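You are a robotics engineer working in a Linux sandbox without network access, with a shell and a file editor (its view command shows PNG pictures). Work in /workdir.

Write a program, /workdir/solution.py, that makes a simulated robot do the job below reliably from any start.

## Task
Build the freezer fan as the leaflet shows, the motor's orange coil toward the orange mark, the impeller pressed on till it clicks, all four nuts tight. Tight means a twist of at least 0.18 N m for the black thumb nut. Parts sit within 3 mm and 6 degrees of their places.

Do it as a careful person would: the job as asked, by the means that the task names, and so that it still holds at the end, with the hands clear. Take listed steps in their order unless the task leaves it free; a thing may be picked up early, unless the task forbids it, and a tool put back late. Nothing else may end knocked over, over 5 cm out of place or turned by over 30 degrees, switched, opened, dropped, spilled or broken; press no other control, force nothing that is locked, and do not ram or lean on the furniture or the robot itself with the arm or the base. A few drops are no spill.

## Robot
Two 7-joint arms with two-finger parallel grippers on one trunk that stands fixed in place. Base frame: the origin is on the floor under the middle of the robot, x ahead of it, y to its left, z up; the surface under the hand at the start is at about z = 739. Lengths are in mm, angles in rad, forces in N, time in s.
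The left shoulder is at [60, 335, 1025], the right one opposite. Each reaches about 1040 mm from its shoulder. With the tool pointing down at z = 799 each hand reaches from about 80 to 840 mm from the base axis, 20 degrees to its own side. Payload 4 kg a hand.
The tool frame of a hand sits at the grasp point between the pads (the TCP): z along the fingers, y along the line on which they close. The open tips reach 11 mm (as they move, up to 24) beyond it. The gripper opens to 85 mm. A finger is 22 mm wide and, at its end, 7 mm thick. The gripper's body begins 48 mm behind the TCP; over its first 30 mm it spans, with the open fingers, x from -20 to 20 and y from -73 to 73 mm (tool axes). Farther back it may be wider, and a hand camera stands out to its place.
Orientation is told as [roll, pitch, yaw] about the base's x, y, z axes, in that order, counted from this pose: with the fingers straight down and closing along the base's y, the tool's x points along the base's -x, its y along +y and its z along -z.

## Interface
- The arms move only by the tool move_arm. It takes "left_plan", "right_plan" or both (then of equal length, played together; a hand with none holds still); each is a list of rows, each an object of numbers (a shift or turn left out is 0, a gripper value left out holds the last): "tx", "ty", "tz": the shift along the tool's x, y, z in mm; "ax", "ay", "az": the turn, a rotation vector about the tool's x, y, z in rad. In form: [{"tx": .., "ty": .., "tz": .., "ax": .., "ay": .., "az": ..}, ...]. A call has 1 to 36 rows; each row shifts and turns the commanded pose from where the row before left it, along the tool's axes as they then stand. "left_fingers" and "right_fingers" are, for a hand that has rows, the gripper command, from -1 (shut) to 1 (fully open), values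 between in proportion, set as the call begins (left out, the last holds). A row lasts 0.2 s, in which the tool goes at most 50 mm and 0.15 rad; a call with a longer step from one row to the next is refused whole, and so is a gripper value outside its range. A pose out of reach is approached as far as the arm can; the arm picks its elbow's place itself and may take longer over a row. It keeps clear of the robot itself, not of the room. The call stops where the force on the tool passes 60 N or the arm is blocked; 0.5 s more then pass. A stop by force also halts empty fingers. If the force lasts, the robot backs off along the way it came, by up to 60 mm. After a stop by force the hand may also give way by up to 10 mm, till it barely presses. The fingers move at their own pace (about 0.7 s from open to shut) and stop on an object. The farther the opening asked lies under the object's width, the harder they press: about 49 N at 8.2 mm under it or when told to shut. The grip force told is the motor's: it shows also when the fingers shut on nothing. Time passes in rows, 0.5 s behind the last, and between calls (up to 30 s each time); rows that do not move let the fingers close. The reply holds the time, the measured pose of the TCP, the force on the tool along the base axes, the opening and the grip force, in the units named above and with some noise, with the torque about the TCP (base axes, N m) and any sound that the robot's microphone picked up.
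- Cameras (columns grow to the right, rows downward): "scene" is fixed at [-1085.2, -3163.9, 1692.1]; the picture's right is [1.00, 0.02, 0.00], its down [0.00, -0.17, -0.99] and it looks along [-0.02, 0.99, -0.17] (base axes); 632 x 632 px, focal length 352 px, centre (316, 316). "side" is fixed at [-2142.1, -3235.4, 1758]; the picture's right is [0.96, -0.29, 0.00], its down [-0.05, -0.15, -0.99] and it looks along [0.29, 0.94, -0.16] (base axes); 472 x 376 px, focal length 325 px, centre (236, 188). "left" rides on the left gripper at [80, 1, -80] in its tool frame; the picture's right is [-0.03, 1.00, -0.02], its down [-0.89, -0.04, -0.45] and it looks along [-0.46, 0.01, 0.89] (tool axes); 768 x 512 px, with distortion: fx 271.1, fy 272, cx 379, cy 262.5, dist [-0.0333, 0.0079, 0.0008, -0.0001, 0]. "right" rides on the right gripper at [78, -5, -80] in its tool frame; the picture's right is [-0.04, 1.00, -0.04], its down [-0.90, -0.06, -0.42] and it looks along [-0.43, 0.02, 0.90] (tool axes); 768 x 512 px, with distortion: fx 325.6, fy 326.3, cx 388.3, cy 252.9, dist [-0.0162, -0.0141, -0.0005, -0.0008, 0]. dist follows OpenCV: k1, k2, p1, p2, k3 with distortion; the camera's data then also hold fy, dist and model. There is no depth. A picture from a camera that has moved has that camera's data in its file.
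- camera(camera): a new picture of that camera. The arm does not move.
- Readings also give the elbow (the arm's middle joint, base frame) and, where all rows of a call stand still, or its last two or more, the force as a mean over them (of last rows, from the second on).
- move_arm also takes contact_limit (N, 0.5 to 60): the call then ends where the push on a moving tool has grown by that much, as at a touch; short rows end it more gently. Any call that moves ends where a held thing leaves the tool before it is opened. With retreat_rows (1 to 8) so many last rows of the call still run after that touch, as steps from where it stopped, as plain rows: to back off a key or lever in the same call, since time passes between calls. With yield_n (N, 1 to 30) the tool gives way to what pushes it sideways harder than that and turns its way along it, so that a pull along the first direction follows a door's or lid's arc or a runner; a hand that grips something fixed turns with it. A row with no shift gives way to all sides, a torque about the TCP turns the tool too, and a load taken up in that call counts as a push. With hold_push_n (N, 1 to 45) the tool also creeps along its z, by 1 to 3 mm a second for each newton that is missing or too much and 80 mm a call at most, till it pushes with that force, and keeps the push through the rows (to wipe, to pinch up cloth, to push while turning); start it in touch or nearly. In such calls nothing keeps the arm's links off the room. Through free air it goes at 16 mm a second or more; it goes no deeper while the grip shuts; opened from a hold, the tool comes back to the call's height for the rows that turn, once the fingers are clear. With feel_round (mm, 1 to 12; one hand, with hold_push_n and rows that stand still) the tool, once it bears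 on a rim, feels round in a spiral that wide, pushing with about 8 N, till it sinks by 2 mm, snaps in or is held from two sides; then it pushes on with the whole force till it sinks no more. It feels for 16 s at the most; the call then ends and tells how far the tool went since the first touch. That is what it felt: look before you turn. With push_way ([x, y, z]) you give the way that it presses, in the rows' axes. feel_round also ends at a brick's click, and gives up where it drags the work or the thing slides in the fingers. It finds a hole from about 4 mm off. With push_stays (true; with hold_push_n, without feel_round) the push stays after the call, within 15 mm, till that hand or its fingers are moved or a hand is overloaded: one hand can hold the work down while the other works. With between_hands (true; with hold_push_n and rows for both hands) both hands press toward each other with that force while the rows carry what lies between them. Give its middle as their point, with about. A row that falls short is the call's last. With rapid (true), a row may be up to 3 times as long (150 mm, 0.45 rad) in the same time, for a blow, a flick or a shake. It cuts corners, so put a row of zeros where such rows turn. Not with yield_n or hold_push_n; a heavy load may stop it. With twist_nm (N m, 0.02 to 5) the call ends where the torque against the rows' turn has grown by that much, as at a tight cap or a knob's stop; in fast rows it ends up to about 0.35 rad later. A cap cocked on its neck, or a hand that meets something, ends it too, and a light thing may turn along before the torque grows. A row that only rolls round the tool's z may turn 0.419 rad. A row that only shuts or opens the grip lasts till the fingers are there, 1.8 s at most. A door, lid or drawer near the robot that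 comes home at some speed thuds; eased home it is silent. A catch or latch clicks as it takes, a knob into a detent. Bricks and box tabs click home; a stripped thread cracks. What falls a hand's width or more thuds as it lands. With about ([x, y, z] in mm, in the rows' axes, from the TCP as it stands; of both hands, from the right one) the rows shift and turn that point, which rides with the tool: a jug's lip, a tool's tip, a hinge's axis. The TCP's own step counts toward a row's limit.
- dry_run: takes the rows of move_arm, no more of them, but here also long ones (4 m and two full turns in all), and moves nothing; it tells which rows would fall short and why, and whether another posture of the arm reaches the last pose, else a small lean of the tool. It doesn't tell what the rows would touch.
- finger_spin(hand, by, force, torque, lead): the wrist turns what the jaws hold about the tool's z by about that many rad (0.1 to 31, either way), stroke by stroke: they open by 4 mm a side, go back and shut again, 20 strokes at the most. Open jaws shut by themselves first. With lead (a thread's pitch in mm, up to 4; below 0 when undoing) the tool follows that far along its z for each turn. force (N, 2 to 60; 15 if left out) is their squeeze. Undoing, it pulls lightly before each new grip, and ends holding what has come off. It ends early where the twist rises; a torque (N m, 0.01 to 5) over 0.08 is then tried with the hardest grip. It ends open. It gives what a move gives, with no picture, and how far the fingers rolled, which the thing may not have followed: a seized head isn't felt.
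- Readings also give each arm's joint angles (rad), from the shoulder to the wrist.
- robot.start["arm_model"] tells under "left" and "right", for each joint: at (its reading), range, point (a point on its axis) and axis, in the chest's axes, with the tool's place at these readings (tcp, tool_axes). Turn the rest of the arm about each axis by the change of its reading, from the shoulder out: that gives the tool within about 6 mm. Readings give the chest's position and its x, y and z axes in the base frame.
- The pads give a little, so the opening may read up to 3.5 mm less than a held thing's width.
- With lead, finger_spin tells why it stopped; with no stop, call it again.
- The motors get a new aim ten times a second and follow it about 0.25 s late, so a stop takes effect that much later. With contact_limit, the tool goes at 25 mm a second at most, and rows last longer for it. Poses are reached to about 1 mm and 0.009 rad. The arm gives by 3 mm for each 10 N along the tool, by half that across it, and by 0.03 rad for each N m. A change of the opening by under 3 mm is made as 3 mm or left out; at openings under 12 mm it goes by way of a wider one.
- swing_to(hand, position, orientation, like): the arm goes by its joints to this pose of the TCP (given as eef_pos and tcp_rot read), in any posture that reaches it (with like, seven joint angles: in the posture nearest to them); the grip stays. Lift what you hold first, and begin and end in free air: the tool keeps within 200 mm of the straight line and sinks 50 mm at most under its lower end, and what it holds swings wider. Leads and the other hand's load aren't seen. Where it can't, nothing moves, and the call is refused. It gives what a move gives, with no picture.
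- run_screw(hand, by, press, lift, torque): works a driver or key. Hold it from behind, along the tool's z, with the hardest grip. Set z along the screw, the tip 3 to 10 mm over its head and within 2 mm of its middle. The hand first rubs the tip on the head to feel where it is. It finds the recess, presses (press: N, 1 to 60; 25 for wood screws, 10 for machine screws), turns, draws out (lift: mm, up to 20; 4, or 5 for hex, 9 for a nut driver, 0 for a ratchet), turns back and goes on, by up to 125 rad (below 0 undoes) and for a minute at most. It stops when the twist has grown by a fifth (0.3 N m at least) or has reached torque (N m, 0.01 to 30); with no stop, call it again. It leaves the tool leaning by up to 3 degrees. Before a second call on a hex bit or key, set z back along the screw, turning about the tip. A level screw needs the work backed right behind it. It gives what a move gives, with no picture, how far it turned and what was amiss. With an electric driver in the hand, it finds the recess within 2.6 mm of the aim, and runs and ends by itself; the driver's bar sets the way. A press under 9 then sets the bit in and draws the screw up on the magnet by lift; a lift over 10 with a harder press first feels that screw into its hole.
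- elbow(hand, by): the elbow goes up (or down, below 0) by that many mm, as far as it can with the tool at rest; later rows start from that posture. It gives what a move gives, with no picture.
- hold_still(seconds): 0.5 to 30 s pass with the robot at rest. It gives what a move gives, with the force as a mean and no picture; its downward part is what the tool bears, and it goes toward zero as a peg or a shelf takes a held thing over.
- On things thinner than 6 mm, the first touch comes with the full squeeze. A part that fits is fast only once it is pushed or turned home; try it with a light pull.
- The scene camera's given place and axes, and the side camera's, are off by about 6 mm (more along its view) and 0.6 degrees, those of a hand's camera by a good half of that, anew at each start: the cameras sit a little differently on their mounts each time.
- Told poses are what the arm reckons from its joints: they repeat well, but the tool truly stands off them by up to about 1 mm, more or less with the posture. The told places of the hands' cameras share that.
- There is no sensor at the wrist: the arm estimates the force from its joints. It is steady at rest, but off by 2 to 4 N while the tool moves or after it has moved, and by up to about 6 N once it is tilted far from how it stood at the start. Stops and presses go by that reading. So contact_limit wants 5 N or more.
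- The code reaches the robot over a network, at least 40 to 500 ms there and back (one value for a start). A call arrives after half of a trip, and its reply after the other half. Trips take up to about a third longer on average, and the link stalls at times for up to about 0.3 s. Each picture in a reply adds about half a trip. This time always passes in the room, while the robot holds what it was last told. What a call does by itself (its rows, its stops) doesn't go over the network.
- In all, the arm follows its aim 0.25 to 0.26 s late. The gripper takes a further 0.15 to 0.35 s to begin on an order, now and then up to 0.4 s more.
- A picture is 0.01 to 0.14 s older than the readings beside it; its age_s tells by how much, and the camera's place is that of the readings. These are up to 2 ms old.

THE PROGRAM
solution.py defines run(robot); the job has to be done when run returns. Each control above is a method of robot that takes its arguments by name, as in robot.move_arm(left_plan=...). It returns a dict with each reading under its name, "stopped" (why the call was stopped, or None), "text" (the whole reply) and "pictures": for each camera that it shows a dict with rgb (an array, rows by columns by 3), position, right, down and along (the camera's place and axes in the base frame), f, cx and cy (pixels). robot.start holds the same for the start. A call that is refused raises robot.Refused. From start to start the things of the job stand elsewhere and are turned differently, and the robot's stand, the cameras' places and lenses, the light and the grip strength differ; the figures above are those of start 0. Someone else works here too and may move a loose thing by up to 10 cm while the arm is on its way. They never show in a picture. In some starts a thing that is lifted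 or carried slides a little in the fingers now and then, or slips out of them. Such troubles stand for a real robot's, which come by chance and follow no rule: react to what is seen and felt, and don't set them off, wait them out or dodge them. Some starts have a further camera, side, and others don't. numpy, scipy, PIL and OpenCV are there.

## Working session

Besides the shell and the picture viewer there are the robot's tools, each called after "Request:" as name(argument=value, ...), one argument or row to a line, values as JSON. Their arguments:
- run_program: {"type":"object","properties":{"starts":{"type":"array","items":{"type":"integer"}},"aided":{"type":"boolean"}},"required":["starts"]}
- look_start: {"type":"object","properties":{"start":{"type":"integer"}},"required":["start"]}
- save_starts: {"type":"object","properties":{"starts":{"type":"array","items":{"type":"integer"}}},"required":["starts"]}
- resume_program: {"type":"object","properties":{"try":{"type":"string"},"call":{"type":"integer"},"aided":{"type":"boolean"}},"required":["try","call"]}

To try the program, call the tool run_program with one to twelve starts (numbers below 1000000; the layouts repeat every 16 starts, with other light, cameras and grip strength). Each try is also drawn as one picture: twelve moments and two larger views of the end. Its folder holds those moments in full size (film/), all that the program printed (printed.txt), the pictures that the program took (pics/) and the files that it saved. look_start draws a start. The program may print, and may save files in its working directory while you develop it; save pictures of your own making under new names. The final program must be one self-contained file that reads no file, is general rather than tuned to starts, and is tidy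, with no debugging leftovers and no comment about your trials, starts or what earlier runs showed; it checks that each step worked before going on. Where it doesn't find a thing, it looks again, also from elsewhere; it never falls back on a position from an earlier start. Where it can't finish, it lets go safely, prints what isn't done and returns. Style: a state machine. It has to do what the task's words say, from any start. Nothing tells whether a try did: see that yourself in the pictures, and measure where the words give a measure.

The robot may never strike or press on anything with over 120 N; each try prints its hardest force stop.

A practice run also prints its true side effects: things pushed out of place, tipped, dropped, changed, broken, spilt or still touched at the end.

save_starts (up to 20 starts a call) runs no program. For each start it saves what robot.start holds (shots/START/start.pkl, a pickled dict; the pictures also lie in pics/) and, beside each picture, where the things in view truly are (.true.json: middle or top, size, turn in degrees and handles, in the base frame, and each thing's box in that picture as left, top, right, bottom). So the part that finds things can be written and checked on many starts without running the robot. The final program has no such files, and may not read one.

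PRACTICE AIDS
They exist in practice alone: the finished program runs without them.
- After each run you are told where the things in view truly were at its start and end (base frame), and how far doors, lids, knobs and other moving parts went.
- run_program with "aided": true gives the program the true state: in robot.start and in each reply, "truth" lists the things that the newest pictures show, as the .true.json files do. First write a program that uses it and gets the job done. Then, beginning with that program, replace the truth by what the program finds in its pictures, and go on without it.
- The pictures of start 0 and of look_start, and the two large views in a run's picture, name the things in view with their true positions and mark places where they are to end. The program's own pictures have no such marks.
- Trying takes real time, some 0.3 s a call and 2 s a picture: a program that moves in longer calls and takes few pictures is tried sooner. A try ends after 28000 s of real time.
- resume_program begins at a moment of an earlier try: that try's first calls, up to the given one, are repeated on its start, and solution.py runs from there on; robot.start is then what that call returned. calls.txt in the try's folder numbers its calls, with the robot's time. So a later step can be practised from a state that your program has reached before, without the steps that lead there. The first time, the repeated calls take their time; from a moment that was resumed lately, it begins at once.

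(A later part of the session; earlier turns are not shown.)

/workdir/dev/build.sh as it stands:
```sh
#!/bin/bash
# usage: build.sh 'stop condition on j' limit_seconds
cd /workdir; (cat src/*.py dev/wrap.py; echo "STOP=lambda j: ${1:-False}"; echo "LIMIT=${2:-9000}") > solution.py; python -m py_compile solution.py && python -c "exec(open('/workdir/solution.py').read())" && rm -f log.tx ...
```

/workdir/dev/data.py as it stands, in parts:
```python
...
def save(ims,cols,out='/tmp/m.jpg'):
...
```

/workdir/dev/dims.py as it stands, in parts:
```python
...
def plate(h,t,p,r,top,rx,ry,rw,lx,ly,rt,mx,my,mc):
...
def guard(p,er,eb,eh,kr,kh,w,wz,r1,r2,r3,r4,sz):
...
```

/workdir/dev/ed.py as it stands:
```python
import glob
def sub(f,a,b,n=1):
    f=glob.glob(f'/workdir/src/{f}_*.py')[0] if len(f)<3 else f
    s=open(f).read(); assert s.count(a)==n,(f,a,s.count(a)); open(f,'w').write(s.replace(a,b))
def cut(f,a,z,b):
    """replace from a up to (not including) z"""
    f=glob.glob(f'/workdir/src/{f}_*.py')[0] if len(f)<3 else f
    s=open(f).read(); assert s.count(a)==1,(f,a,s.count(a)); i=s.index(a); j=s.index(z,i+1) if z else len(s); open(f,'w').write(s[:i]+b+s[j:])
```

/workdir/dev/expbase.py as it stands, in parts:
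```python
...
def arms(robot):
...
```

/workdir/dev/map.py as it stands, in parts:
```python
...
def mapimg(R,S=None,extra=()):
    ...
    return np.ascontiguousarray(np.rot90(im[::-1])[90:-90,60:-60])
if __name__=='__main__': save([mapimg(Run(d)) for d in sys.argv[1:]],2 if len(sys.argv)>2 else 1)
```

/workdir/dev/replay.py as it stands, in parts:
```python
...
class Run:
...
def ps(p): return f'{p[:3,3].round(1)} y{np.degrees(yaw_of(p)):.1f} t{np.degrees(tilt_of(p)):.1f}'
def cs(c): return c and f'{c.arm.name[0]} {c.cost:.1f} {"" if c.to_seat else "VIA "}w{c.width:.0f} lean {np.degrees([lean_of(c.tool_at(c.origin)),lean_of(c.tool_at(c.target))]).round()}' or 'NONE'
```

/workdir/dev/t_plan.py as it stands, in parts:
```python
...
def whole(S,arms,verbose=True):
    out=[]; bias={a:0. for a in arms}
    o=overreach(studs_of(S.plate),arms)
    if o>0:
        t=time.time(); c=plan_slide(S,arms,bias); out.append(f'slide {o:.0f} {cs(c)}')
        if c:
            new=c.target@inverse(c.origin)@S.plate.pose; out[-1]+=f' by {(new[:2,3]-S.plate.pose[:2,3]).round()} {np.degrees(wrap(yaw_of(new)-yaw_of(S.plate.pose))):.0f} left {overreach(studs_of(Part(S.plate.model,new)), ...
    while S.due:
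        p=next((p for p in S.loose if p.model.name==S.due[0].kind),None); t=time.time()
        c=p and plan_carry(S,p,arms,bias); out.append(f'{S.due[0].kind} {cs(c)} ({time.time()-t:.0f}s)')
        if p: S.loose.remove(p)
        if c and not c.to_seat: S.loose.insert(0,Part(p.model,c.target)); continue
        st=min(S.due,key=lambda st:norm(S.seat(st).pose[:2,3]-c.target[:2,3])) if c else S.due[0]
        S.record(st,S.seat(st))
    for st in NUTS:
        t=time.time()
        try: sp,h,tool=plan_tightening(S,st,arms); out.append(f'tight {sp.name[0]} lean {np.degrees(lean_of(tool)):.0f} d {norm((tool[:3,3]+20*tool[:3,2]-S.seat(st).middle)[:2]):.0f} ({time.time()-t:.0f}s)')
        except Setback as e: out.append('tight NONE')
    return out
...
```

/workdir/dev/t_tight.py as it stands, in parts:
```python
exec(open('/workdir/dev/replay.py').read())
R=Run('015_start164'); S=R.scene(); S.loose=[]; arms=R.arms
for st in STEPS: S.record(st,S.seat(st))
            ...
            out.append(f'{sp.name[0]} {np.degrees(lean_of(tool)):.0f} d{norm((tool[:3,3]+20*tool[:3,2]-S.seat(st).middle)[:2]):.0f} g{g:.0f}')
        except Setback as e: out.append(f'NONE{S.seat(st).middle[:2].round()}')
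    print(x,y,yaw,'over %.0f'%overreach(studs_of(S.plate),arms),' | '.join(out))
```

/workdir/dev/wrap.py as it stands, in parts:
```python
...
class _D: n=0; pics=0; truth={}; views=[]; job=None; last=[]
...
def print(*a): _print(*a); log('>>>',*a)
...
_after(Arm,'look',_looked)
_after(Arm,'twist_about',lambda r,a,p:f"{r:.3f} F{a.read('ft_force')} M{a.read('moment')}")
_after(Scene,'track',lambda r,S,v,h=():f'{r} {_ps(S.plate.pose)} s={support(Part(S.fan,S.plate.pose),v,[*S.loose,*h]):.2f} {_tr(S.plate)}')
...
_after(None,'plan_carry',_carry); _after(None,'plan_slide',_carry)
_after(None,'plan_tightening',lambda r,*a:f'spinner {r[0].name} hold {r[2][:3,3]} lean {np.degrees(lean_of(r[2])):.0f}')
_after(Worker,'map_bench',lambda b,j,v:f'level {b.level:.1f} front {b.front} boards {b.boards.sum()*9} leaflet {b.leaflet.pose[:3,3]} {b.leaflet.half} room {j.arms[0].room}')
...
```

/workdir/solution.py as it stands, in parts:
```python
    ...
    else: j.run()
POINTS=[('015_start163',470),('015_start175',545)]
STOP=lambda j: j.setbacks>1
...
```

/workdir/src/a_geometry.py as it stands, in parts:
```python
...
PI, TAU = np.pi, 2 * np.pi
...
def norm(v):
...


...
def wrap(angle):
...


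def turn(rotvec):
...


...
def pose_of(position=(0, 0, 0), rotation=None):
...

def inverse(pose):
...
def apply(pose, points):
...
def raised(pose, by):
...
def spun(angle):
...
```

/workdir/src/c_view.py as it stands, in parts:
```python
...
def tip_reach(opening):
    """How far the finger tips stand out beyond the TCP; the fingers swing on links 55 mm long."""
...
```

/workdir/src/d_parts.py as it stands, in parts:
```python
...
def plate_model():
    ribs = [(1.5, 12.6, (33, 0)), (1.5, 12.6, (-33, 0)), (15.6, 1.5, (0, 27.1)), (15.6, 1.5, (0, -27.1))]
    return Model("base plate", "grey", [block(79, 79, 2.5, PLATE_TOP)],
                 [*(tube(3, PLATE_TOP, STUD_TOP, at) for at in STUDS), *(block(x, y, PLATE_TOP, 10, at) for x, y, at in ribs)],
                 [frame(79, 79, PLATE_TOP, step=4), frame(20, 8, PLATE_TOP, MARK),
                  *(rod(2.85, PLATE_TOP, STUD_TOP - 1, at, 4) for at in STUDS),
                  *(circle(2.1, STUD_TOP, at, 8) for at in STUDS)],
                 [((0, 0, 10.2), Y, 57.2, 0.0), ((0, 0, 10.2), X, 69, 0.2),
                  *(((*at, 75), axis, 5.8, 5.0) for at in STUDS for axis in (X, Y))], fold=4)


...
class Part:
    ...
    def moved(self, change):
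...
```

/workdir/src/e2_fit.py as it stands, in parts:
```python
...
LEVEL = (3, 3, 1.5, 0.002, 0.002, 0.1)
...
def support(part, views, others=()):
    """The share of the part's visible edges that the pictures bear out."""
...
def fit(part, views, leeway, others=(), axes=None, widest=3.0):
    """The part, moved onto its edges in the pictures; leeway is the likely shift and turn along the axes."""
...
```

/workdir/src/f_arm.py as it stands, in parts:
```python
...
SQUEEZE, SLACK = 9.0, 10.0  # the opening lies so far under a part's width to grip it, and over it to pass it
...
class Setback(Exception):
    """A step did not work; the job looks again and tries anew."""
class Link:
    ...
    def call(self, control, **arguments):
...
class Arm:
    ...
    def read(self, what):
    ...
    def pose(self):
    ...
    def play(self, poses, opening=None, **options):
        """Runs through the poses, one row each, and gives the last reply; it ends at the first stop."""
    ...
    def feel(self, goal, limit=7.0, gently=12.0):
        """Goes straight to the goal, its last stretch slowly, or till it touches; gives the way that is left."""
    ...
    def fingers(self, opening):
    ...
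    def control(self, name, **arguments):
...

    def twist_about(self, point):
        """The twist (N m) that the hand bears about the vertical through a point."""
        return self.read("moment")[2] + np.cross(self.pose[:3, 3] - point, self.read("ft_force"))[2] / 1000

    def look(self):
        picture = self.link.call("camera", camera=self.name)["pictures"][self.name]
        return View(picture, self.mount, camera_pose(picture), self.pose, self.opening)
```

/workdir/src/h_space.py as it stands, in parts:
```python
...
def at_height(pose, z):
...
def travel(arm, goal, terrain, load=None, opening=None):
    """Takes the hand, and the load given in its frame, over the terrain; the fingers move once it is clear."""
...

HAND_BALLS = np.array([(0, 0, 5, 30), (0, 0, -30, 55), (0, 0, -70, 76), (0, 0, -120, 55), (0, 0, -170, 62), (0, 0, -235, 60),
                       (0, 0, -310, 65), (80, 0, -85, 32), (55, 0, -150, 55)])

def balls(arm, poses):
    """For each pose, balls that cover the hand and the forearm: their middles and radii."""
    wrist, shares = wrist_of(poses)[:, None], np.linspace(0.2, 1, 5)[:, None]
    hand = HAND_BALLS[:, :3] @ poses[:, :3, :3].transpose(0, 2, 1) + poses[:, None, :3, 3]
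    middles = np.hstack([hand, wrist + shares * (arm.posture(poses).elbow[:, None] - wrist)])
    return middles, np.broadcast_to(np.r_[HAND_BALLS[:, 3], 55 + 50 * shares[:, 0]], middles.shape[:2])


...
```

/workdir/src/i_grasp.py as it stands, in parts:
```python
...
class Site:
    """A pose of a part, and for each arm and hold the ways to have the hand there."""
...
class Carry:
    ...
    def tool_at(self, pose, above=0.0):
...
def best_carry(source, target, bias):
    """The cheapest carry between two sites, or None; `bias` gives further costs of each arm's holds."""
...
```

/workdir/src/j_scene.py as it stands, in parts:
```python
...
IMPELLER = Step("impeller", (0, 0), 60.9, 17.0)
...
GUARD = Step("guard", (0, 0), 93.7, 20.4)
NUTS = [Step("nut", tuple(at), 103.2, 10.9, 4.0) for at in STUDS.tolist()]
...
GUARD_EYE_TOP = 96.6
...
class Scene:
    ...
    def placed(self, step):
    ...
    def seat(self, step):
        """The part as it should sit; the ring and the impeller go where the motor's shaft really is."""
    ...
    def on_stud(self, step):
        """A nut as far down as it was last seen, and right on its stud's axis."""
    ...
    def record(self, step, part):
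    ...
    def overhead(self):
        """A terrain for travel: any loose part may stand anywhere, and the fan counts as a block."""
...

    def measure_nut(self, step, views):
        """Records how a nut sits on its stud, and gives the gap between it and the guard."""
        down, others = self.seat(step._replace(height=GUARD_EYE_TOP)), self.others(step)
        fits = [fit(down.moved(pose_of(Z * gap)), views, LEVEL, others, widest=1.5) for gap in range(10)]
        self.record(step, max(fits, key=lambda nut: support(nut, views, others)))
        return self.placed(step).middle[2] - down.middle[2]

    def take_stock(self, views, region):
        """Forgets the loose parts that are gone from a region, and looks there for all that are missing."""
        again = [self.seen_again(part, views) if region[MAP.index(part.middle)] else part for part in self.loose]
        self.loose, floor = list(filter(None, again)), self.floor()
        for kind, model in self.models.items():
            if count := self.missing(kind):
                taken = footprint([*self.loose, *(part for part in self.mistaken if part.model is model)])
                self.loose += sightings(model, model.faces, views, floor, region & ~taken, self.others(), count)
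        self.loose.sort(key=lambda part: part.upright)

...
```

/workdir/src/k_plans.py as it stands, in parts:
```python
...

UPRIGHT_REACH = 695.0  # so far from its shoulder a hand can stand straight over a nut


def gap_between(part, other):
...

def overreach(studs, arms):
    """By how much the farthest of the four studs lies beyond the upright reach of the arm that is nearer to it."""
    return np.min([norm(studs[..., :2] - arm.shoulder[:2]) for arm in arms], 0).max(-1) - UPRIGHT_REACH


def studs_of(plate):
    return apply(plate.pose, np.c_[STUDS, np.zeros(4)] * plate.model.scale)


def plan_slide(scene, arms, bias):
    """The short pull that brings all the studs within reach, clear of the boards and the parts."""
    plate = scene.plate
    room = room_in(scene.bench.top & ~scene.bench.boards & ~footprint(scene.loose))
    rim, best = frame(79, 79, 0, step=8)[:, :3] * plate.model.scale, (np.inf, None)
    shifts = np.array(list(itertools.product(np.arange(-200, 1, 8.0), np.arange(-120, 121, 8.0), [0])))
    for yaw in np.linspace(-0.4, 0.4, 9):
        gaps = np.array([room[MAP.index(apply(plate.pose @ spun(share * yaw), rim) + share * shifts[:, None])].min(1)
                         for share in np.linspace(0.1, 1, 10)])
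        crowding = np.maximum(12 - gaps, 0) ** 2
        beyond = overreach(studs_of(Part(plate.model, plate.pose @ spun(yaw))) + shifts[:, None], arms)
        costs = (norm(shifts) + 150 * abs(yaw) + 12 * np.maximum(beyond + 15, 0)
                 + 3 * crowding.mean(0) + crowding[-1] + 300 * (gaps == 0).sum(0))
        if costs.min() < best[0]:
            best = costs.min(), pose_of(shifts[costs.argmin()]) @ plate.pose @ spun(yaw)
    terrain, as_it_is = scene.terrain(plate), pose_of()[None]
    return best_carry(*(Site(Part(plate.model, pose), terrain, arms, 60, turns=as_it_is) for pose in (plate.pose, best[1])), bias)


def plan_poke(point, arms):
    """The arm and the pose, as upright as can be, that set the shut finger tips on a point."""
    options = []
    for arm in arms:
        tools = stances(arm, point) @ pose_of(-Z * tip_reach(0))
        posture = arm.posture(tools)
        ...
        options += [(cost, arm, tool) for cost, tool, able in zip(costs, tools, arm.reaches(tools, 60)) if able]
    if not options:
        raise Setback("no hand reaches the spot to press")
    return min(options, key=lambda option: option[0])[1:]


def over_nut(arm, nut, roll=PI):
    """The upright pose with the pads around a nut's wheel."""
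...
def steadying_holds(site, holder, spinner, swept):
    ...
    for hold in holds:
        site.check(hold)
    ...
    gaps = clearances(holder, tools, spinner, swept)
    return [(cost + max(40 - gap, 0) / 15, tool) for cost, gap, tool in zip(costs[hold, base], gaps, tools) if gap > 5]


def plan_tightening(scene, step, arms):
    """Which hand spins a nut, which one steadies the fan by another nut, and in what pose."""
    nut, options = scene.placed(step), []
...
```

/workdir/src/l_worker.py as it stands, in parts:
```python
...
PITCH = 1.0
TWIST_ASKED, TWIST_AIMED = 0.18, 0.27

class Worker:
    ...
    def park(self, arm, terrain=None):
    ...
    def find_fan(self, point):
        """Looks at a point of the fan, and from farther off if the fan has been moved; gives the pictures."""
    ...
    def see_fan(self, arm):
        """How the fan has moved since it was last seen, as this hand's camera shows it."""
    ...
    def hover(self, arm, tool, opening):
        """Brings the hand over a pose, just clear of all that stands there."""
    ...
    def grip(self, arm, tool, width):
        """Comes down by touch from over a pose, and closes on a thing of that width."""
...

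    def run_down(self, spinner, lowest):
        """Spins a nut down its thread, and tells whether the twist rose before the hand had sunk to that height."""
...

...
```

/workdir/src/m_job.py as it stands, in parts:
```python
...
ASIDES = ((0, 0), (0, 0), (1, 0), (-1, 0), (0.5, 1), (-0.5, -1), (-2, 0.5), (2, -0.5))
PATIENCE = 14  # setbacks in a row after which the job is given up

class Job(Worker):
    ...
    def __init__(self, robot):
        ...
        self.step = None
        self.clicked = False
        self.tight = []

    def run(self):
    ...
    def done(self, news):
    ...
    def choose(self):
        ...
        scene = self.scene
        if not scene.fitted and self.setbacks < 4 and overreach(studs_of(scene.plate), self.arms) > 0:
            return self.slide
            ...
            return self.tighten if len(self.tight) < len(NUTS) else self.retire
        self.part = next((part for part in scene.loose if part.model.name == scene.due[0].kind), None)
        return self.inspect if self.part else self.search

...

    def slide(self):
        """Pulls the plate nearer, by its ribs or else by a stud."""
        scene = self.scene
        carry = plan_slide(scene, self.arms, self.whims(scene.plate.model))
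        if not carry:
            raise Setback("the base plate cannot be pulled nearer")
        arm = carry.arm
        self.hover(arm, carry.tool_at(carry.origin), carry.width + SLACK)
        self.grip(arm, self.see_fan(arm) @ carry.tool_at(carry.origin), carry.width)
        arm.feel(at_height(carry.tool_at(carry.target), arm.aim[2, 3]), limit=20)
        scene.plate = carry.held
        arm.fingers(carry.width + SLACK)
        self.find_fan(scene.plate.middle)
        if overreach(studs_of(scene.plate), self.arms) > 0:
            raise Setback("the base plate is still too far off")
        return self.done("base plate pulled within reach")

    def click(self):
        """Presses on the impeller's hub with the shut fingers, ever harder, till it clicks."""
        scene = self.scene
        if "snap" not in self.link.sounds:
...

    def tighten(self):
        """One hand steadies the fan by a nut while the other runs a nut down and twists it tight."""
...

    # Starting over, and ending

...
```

```bash
cd /workdir && python - <<'E'
exec(open('dev/ed.py').read())
cut('h','HAND_BALLS =','def balls','''HAND_BALLS = np.array([(0, 0, 10, 30), (0, 20, -25, 30), (0, -20, -25, 30), (0, 32, -55, 36), (0, -32, -55, 36),
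                       (0, 0, -85, 48), (0, 0, -120, 52), (0, 0, -170, 62), (0, 0, -235, 60), (0, 0, -310, 65),
                       (80, 0, -85, 32), (55, 0, -150, 55)])


''')
sub('d','*(((*at, 75), axis, 5.8, 5.0)','*(((*at, 106), axis, 5.8, 5.0)')
cut('f','    def twist_about','    def look','''    def twist_about(self, point):
        """The twist (N m) of the steady force on the hand, about the vertical through a point."""
        self.link.call("hold_still", seconds=2.5)
        tips = apply(self.pose, Z * (tip_reach(self.opening) - 6))
        return np.cross(tips - point, self.read("mean force"))[2] / 1000

''')
sub('k','''def plan_slide(scene, arms, bias):
    """The short pull that brings all the studs within reach, clear of the boards and the parts."""
''','''def nearer_place(scene, arms, margin):
    """The plate's pose after the short pull that brings all studs within reach, clear of the boards and the parts."""
''')
sub('k','beyond + 15, 0','beyond + margin, 0')
cut('k','    terrain, as_it_is =','def plan_poke','''    return best[1]


def plan_slide(scene, goal, bias):
    """The carry that slides the fan till the plate has the goal's pose; `bias` gives a model's further costs."""
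    handle = scene.placed(GUARD) if GUARD in scene.fitted else scene.plate
    terrain, costs = scene.terrain(GUARD if GUARD in scene.fitted else handle), bias(handle.model)
    ends = handle, handle.moved(goal @ inverse(scene.plate.pose))
    turns = pose_of()[None] if handle is scene.plate else None
    return best_carry(*(Site(end, terrain, list(costs), 50, turns=turns) for end in ends), costs)


''')
sub('k','''    turns = pose_of()[None] if handle is scene.plate else None
    return best_carry(*(Site(end, terrain, list(costs), 50, turns=turns) for end in ends), costs)''','''    return best_carry(*(Site(end, terrain, list(costs), 50, turns=pose_of()[None]) for end in ends), costs)''')
sub('k','''    if not options:
        raise Setback("the hands have no room to tighten a nut")
    return min(options, key=lambda option: option[0])[1:]
''','''    return min(options, key=lambda option: option[0])[1:] if options else None
''')
sub('k','and in what pose."""','and in what pose; or None."""')
sub('k','max(40 - gap, 0) / 15, tool) for cost, gap, tool in zip(costs[hold, base], gaps, tools) if gap > 5]','max(55 - gap, 0) / 15, tool) for cost, gap, tool in zip(costs[hold, base], gaps, tools) if gap > 12]')
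sub('l','TWIST_ASKED, TWIST_AIMED = 0.18, 0.27','TWIST_ASKED, TWIST_AIMED = 0.18, 0.32')
cut('l','    def run_down',None,'''    def take_nuts(self, step, spinner, holder, hold):
        """One hand steadies the fan by another nut, and the other takes this step's nut from above."""
        scene, width = self.scene, self.scene.models["nut"].pinches[0][2]
        self.hover(holder, hold, width + SLACK)
        self.grip(holder, self.see_fan(holder) @ hold, width)
        travel(spinner, raised(over_nut(spinner, scene.seat(step)), 25), scene.overhead(), opening=width + SLACK)
        self.see_fan(spinner)
        self.grip(spinner, over_nut(spinner, scene.on_stud(step)), width)

    def leave_nuts(self, step, spinner, holder):
        """Lets go of the fan, and gives the gap that is left under this step's nut."""
        width = self.scene.models["nut"].pinches[0][2]
        for arm in (spinner, holder):
            arm.fingers(width + SLACK)
        self.park(spinner)
        return self.scene.measure_nut(step, self.find_fan(self.scene.seat(step).middle))

    def spin(self, spinner, gap):
        """Spins a nut down its thread, and tells whether the twist rose by the time that the gap must be closed."""
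        left = (gap + 3) * TAU / PITCH
        while left > 0:
            reply = spinner.control("finger_spin", by=15.0, lead=PITCH, torque=0.3)
            if "twist" in str(reply["stopped"]):
                return True
            left -= max(reply["fingers rolled"], 5.0)
        return False

    def twist_tight(self, spinner, holder):
        """Twists the gripped nut on in small steps, and gives the twist that the resting hand bears for it at last."""
        axis = spinner.aim[:3, 3]
        spinner.fingers(0)
        slack, twists = holder.twist_about(axis), [0.0]
        while len(twists) < 10 and np.mean(twists[-2:]) < TWIST_AIMED:
            spinner.play([spinner.aim @ spun(angle) for angle in (0.07, 0.14)])
            twists.append(slack - holder.twist_about(axis))
        return np.mean(twists[-2:])


''')
sub('m','''        self.clicked = False
        self.tight = []
''','''        self.slides = 0
        self.clicked = False
        self.snug, self.tight = [], []  # the nuts that are run down, and those that are tight
''')
cut('m','        if not scene.fitted and self.setbacks < 4','        self.part = next(','''        if len(self.tight) == len(NUTS):
            return self.retire
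        if self.slides < MOST_SLIDES and overreach(studs_of(scene.plate), self.arms) > (8 if scene.fitted else 0):
            return self.slide
        if IMPELLER in scene.fitted and not self.clicked:
            return self.click
        if not scene.due:
            return self.run_down if len(self.snug) < len(NUTS) else self.tighten
''')
sub('m','PATIENCE = 14','MOST_SLIDES = 8\nPATIENCE = 14')
cut('m','    def slide(self):','    def click(self):','''    def slide(self):
        """Pulls the fan nearer: by the plate's ribs, by a stud or by the guard's hub."""
        scene = self.scene
        self.slides += 1
        carry = plan_slide(scene, nearer_place(scene, self.arms, 10 + 8 * self.slides), self.whims)
        if not carry:
            raise Setback("the fan cannot be pulled nearer")
        arm = carry.arm
        self.hover(arm, carry.tool_at(carry.origin), carry.width + SLACK)
        self.grip(arm, self.see_fan(arm) @ carry.tool_at(carry.origin), carry.width)
        start = arm.pose
        arm.feel(at_height(carry.tool_at(carry.target), arm.aim[2, 3]), limit=20)
        scene.plate = scene.plate.moved(arm.pose @ inverse(start))
        arm.fingers(carry.width + SLACK)
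        self.find_fan(scene.plate.middle + 50 * Z)
        if overreach(studs_of(scene.plate), self.arms) > 0:
            raise Setback("the fan is still too far off")
        return self.done("fan pulled within reach")

''')
cut('m','    def tighten(self):','    # Starting over','''    def next_nut(self, finished):
        left = [step for step in NUTS[::2] + NUTS[1::2] if step not in finished]
        return left[self.setbacks % len(left)]

    def make_room(self):
        """Has the fan moved, as the two hands cannot both get at it."""
        if self.slides >= MOST_SLIDES:
            raise Setback("the hands have no room at a nut")
        return self.slide

    def run_down(self):
        """Spins a nut down onto the guard."""
        step = self.next_nut(self.snug)
        if not (hands := plan_tightening(self.scene, step, self.arms)):
            return self.make_room
        self.take_nuts(step, *hands)
        stopped = self.spin(hands[0], self.scene.gap_under(step))
        gap = self.leave_nuts(step, *hands[:2])
        if gap > 2.5 or not stopped:
            raise Setback(f"a nut is still loose, {gap:.1f} mm over the guard")
        self.snug.append(step)
        print("nut run down")
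        return self.choose

    def tighten(self):
        """Twists a nut tight."""
        step = self.next_nut(self.tight)
        if not (hands := plan_tightening(self.scene, step, self.arms)):
            return self.make_room
        self.take_nuts(step, *hands)
        twist = self.twist_tight(*hands[:2])
        self.leave_nuts(step, *hands[:2])
        if twist < TWIST_ASKED + 0.03:
            self.snug.remove(step)
            raise Setback(f"a nut has borne only {twist:.2f} N m")
        self.tight.append(step)
        return self.done(f"nut tightened with about {twist:.2f} N m")

''')
cut('j','    def measure_nut','    def take_stock','''    def gap_under(self, step):
        """The gap between a nut and the guard, as it was last seen."""
        return self.fitted[step].pose[2, 3] - GUARD_EYE_TOP * self.plate.model.scale

    def measure_nut(self, step, views):
        """Records how a nut sits on its stud, and gives the gap under it."""
        down, others = self.seat(step._replace(height=GUARD_EYE_TOP)), self.others(step)
        fits = [fit(down.moved(pose_of(Z * gap)), views, LEVEL, others, widest=1.5) for gap in range(10)]
        self.record(step, max(fits, key=lambda nut: support(nut, views, others)))
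        return self.gap_under(step)

''')
sub('/workdir/dev/wrap.py',"F{a.read('ft_force')} M{a.read('moment')}\")","F{a.read('mean force')} Mz {a.read('moment')[2]} | F{(o:=_D.job.arms[a is _D.job.arms[0]]).read('mean force')} Mz {o.read('moment')[2]}\")")
sub('/workdir/dev/wrap.py',"lambda r,*a:f'spinner","lambda r,*a:'NONE' if not r else f'spinner")
sub('/workdir/dev/t_tight.py','except Setback as e','except TypeError as e')
sub('/workdir/dev/t_plan.py','except Setback as e','except TypeError as e')
sub('/workdir/dev/t_plan.py','plan_slide(S,arms,bias)','plan_slide(S,nearer_place(S,arms,18),lambda m:bias)')
E
grep -rn "rolled" dev/*.py runs/*/printed.txt | cut -c1-220 | head -5
cat >> dev/t_tight.py <<'E'
S.plate=Part(S.plate.model,pose_of((630,-80,S.bench.level),turn(Z*.2))); t=time.time()
print(cs(plan_slide(S,nearer_place(S,arms,26),lambda m:{a:0. for a in arms})),time.time()-t)
for k in (GUARD,*NUTS): del S.fitted[k]
print(cs(plan_slide(S,nearer_place(S,arms,26),lambda m:{a:0. for a in arms})),time.time()-t)
E
python dev/t_tight.py "[(603,-89)]" & python dev/t_tight.py "[(625,-153)]" > /tmp/o2; wait; cat /tmp/o2
```

```text
runs/009_start0/printed.txt:185:#153 391.8 r finger {'by': 12, 'lead': 1.5, 'torque': 0.25} [522.9, -188.3, 865.5] [0.005, 0.0, 1.88] F [-0.4, -0.4, -1.0] Mz -0.11 w 37.7 0.1 fingers rolled: 12.008 | strokes: 5 (118.8s)
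runs/009_start0/printed.txt:189:#155 452.8 r finger {'by': 12, 'lead': 1.5, 'torque': 0.25} [522.5, -188.7, 865.2] [0.012, -0.002, 2.436] F [-0.5, -0.6, -0.2] Mz -0.02 w 37.7 0.1 fingers rolled: 12.008 | strokes: 6 (142.
runs/010_start0/printed.txt:1:#3 499.1 r finger {'by': 20, 'lead': 1.0, 'torque': 0.3} [521.6, -189.8, 865.2] [0.014, 0.007, 1.747] F [0.8, -0.3, -0.7] Mz 0.02 w 37.7 0.1 fingers rolled: 7.784 | strokes: 5 | stopped: the
runs/010_start0/printed.txt:23:fingers rolled: 7.784
runs/010_start0/printed.txt:26:{'stopped': 'the twist at the wrist rose to the torque asked for', 'time_s': 499.1, 'chest position': [0.0, 0.1, 1024.7], 'chest axes': [[1.0, 0.0, 0.0], [0.0, 1.0, 0.0], [0.0, 0.0, 1.0]], 
[ 949.27 -104.72  886.98] (np.float64(464.0), np.float64(440.0))
603 -89 0 over -21 NONE[661. -31.] | l 60 d162 g56 | r 60 d162 g55 | r 45 d162 g65
603 -89 15 over -30 l 30 d162 g55 | l 60 d162 g56 | r 60 d162 g68 | r 60 d162 g55
603 -89 30 over -33 l 30 d162 g56 | l 60 d162 g55 | r 45 d162 g63 | r 45 d163 g41
603 -89 45 over -23 l 30 d162 g58 | r 60 d113 g47 | r 45 d161 g72 | r 60 d161 g64
603 -89 60 over -17 l 45 d162 g65 | r 60 d162 g57 | r 30 d162 g56 | r 60 d164 g17
603 -89 75 over -16 l 30 d162 g55 | r 60 d162 g55 | r 45 d162 g63 | r 60 d116 g15
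r 0.4 VIA w22 lean [0. 0.] 4.64660382270813
r 5.1 VIA w5 lean [0. 0.] 15.83146357536316
[ 949.27 -104.72  886.98] (np.float64(464.0), np.float64(440.0))
625 -153 0 over -27 r 60 d113 g29 | l 30 d162 g55 | r 60 d162 g56 | r 45 d162 g63
625 -153 15 over -37 NONE[666. -82.] | l 60 d162 g56 | r 60 d162 g68 | r 60 d162 g55
625 -153 30 over -30 NONE[646. -74.] | l 45 d163 g41 | r 45 d162 g65 | r 60 d164 g43
625 -153 45 over -22 l 30 d162 g57 | r 60 d113 g48 | r 45 d161 g71 | r 60 d113 g42
625 -153 60 over -19 l 45 d162 g64 | r 60 d113 g47 | r 45 d161 g72 | r 60 d114 g24
625 -153 75 over -20 l 30 d162 g55 | r 60 d162 g56 | r 45 d161 g72 | r 60 d115 g13
r 0.4 VIA w22 lean [0. 0.] 4.6846394538879395
r 5.1 VIA w5 lean [0. 0.] 16.04434084892273
```

```bash
cd /workdir && sed -n 26p runs/010_start0/printed.txt | grep -o ".\{30\}rolled.\{30\}"; python - <<'E'
exec(open('dev/ed.py').read())
cut('k','def overreach','def studs_of','''def overreach(studs, arms, crossing=np.inf):
    """By how much the worst stud lies beyond upright reach, if a hand may cross the fan's middle only so far."""
    beside = studs[..., 1] - studs[..., 1].mean(-1, keepdims=True)
    spans = [np.where(arm.side * beside > -crossing, norm(studs[..., :2] - arm.shoulder[:2]), np.inf) for arm in arms]
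    return np.min(spans, 0).max(-1) - UPRIGHT_REACH


''')
sub('k','+ shifts[:, None], arms)','+ shifts[:, None], arms, CROSSING)')
sub('k','''straight over a nut
''','''straight over a nut
CROSSING = 15.0  # a hand that reaches farther across the fan's middle leaves the other one little room
''')
sub('m','''        if self.slides < MOST_SLIDES and overreach(studs_of(scene.plate), self.arms) > (8 if scene.fitted else 0):
''','''        beyond = overreach(studs_of(scene.plate), self.arms, np.inf if self.slides or scene.fitted else CROSSING)
        if beyond > (8 if scene.fitted else 0) and self.slides < MOST_SLIDES:
''')
E
cat > /tmp/t.py <<'E'
exec(open('/workdir/dev/map.py').read().replace("__name__=='__main__'","0"))
ims=[]
for d in ['015_start161','015_start162','015_start163','015_start164','015_start166','014_start160']:
    try: R=Run(d); S=R.scene()
    except Exception as e: print(d,e); continue
    g=nearer_place(S,R.arms,18); P=Part(S.plate.model,g)
    print(d,ps(S.plate.pose),'->',ps(g),overreach(studs_of(S.plate),R.arms,CROSSING),overreach(studs_of(P),R.arms,CROSSING))
    ims.append(mapimg(R,S,[P])[:,150:-150])
save(ims,3)
E
python /tmp/t.py
```

```text
015_start161 [642.4 -44.4 731.4] y-116.9 t0.1 -> [562.4 -28.4 731.4] y-116.9 t0.1 57.43403633910725 -20.306100587454807
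015_start162 [686.6  87.1 734. ] y8.4 t0.1 -> [574.6  63.1 734. ] y8.4 t0.1 90.25328043396848 -19.00213660952943
015_start163 [654.9 -25.5 730.8] y-171.9 t0.1 -> [614.9 -25.5 730.8] y-171.9 t0.1 16.310795787878533 -20.764116514675493
015_start164 [675.4 -97.4 748.5] y-99.8 t0.2 -> [579.4 -49.4 748.5] y-99.8 t0.2 89.28052488109222 -17.892442757046183
015_start166 [735.3   9.9 748.2] y60.6 t0.2 -> [599.3  49.9 748.2] y60.6 t0.2 120.20572309909267 -20.801725916340615
014_start160 [ 624.1 -154.   740.1] y-139.5 t0.2 -> [ 608.1 -138.   740.1] y-139.5 t0.2 4.2830969237539875 -18.015542500344623
```

View /tmp/m.jpg

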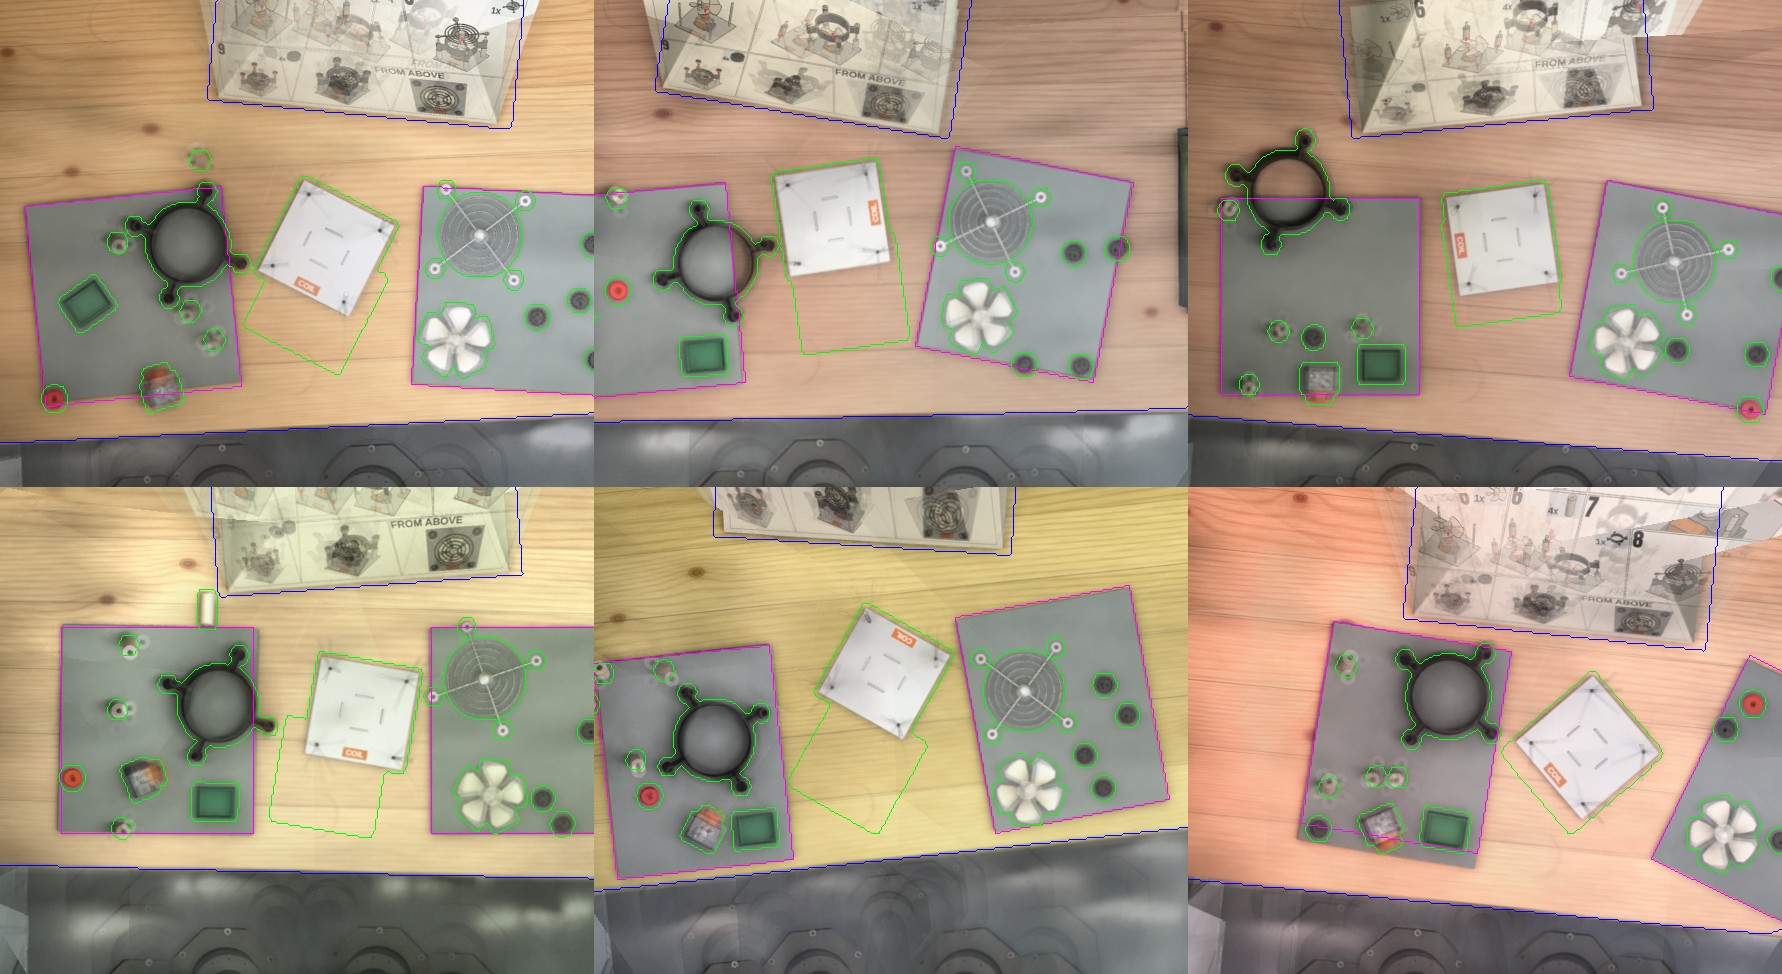

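```bash
cd /workdir && python - <<'E'
exec(open('dev/ed.py').read())
cut('l','        left = (gap + 3) * TAU / PITCH','    def twist_tight','''        return any("twist" in str(spinner.control("finger_spin", by=2 * TAU, lead=PITCH, torque=0.3)["stopped"])
                   for _ in np.arange(0, gap + 4, 2 * PITCH))

''')
E
dev/build.sh "j.setbacks>6" 9000 && echo "TWIST_AIMED=0.75" >> solution.py
```

```text
built
```

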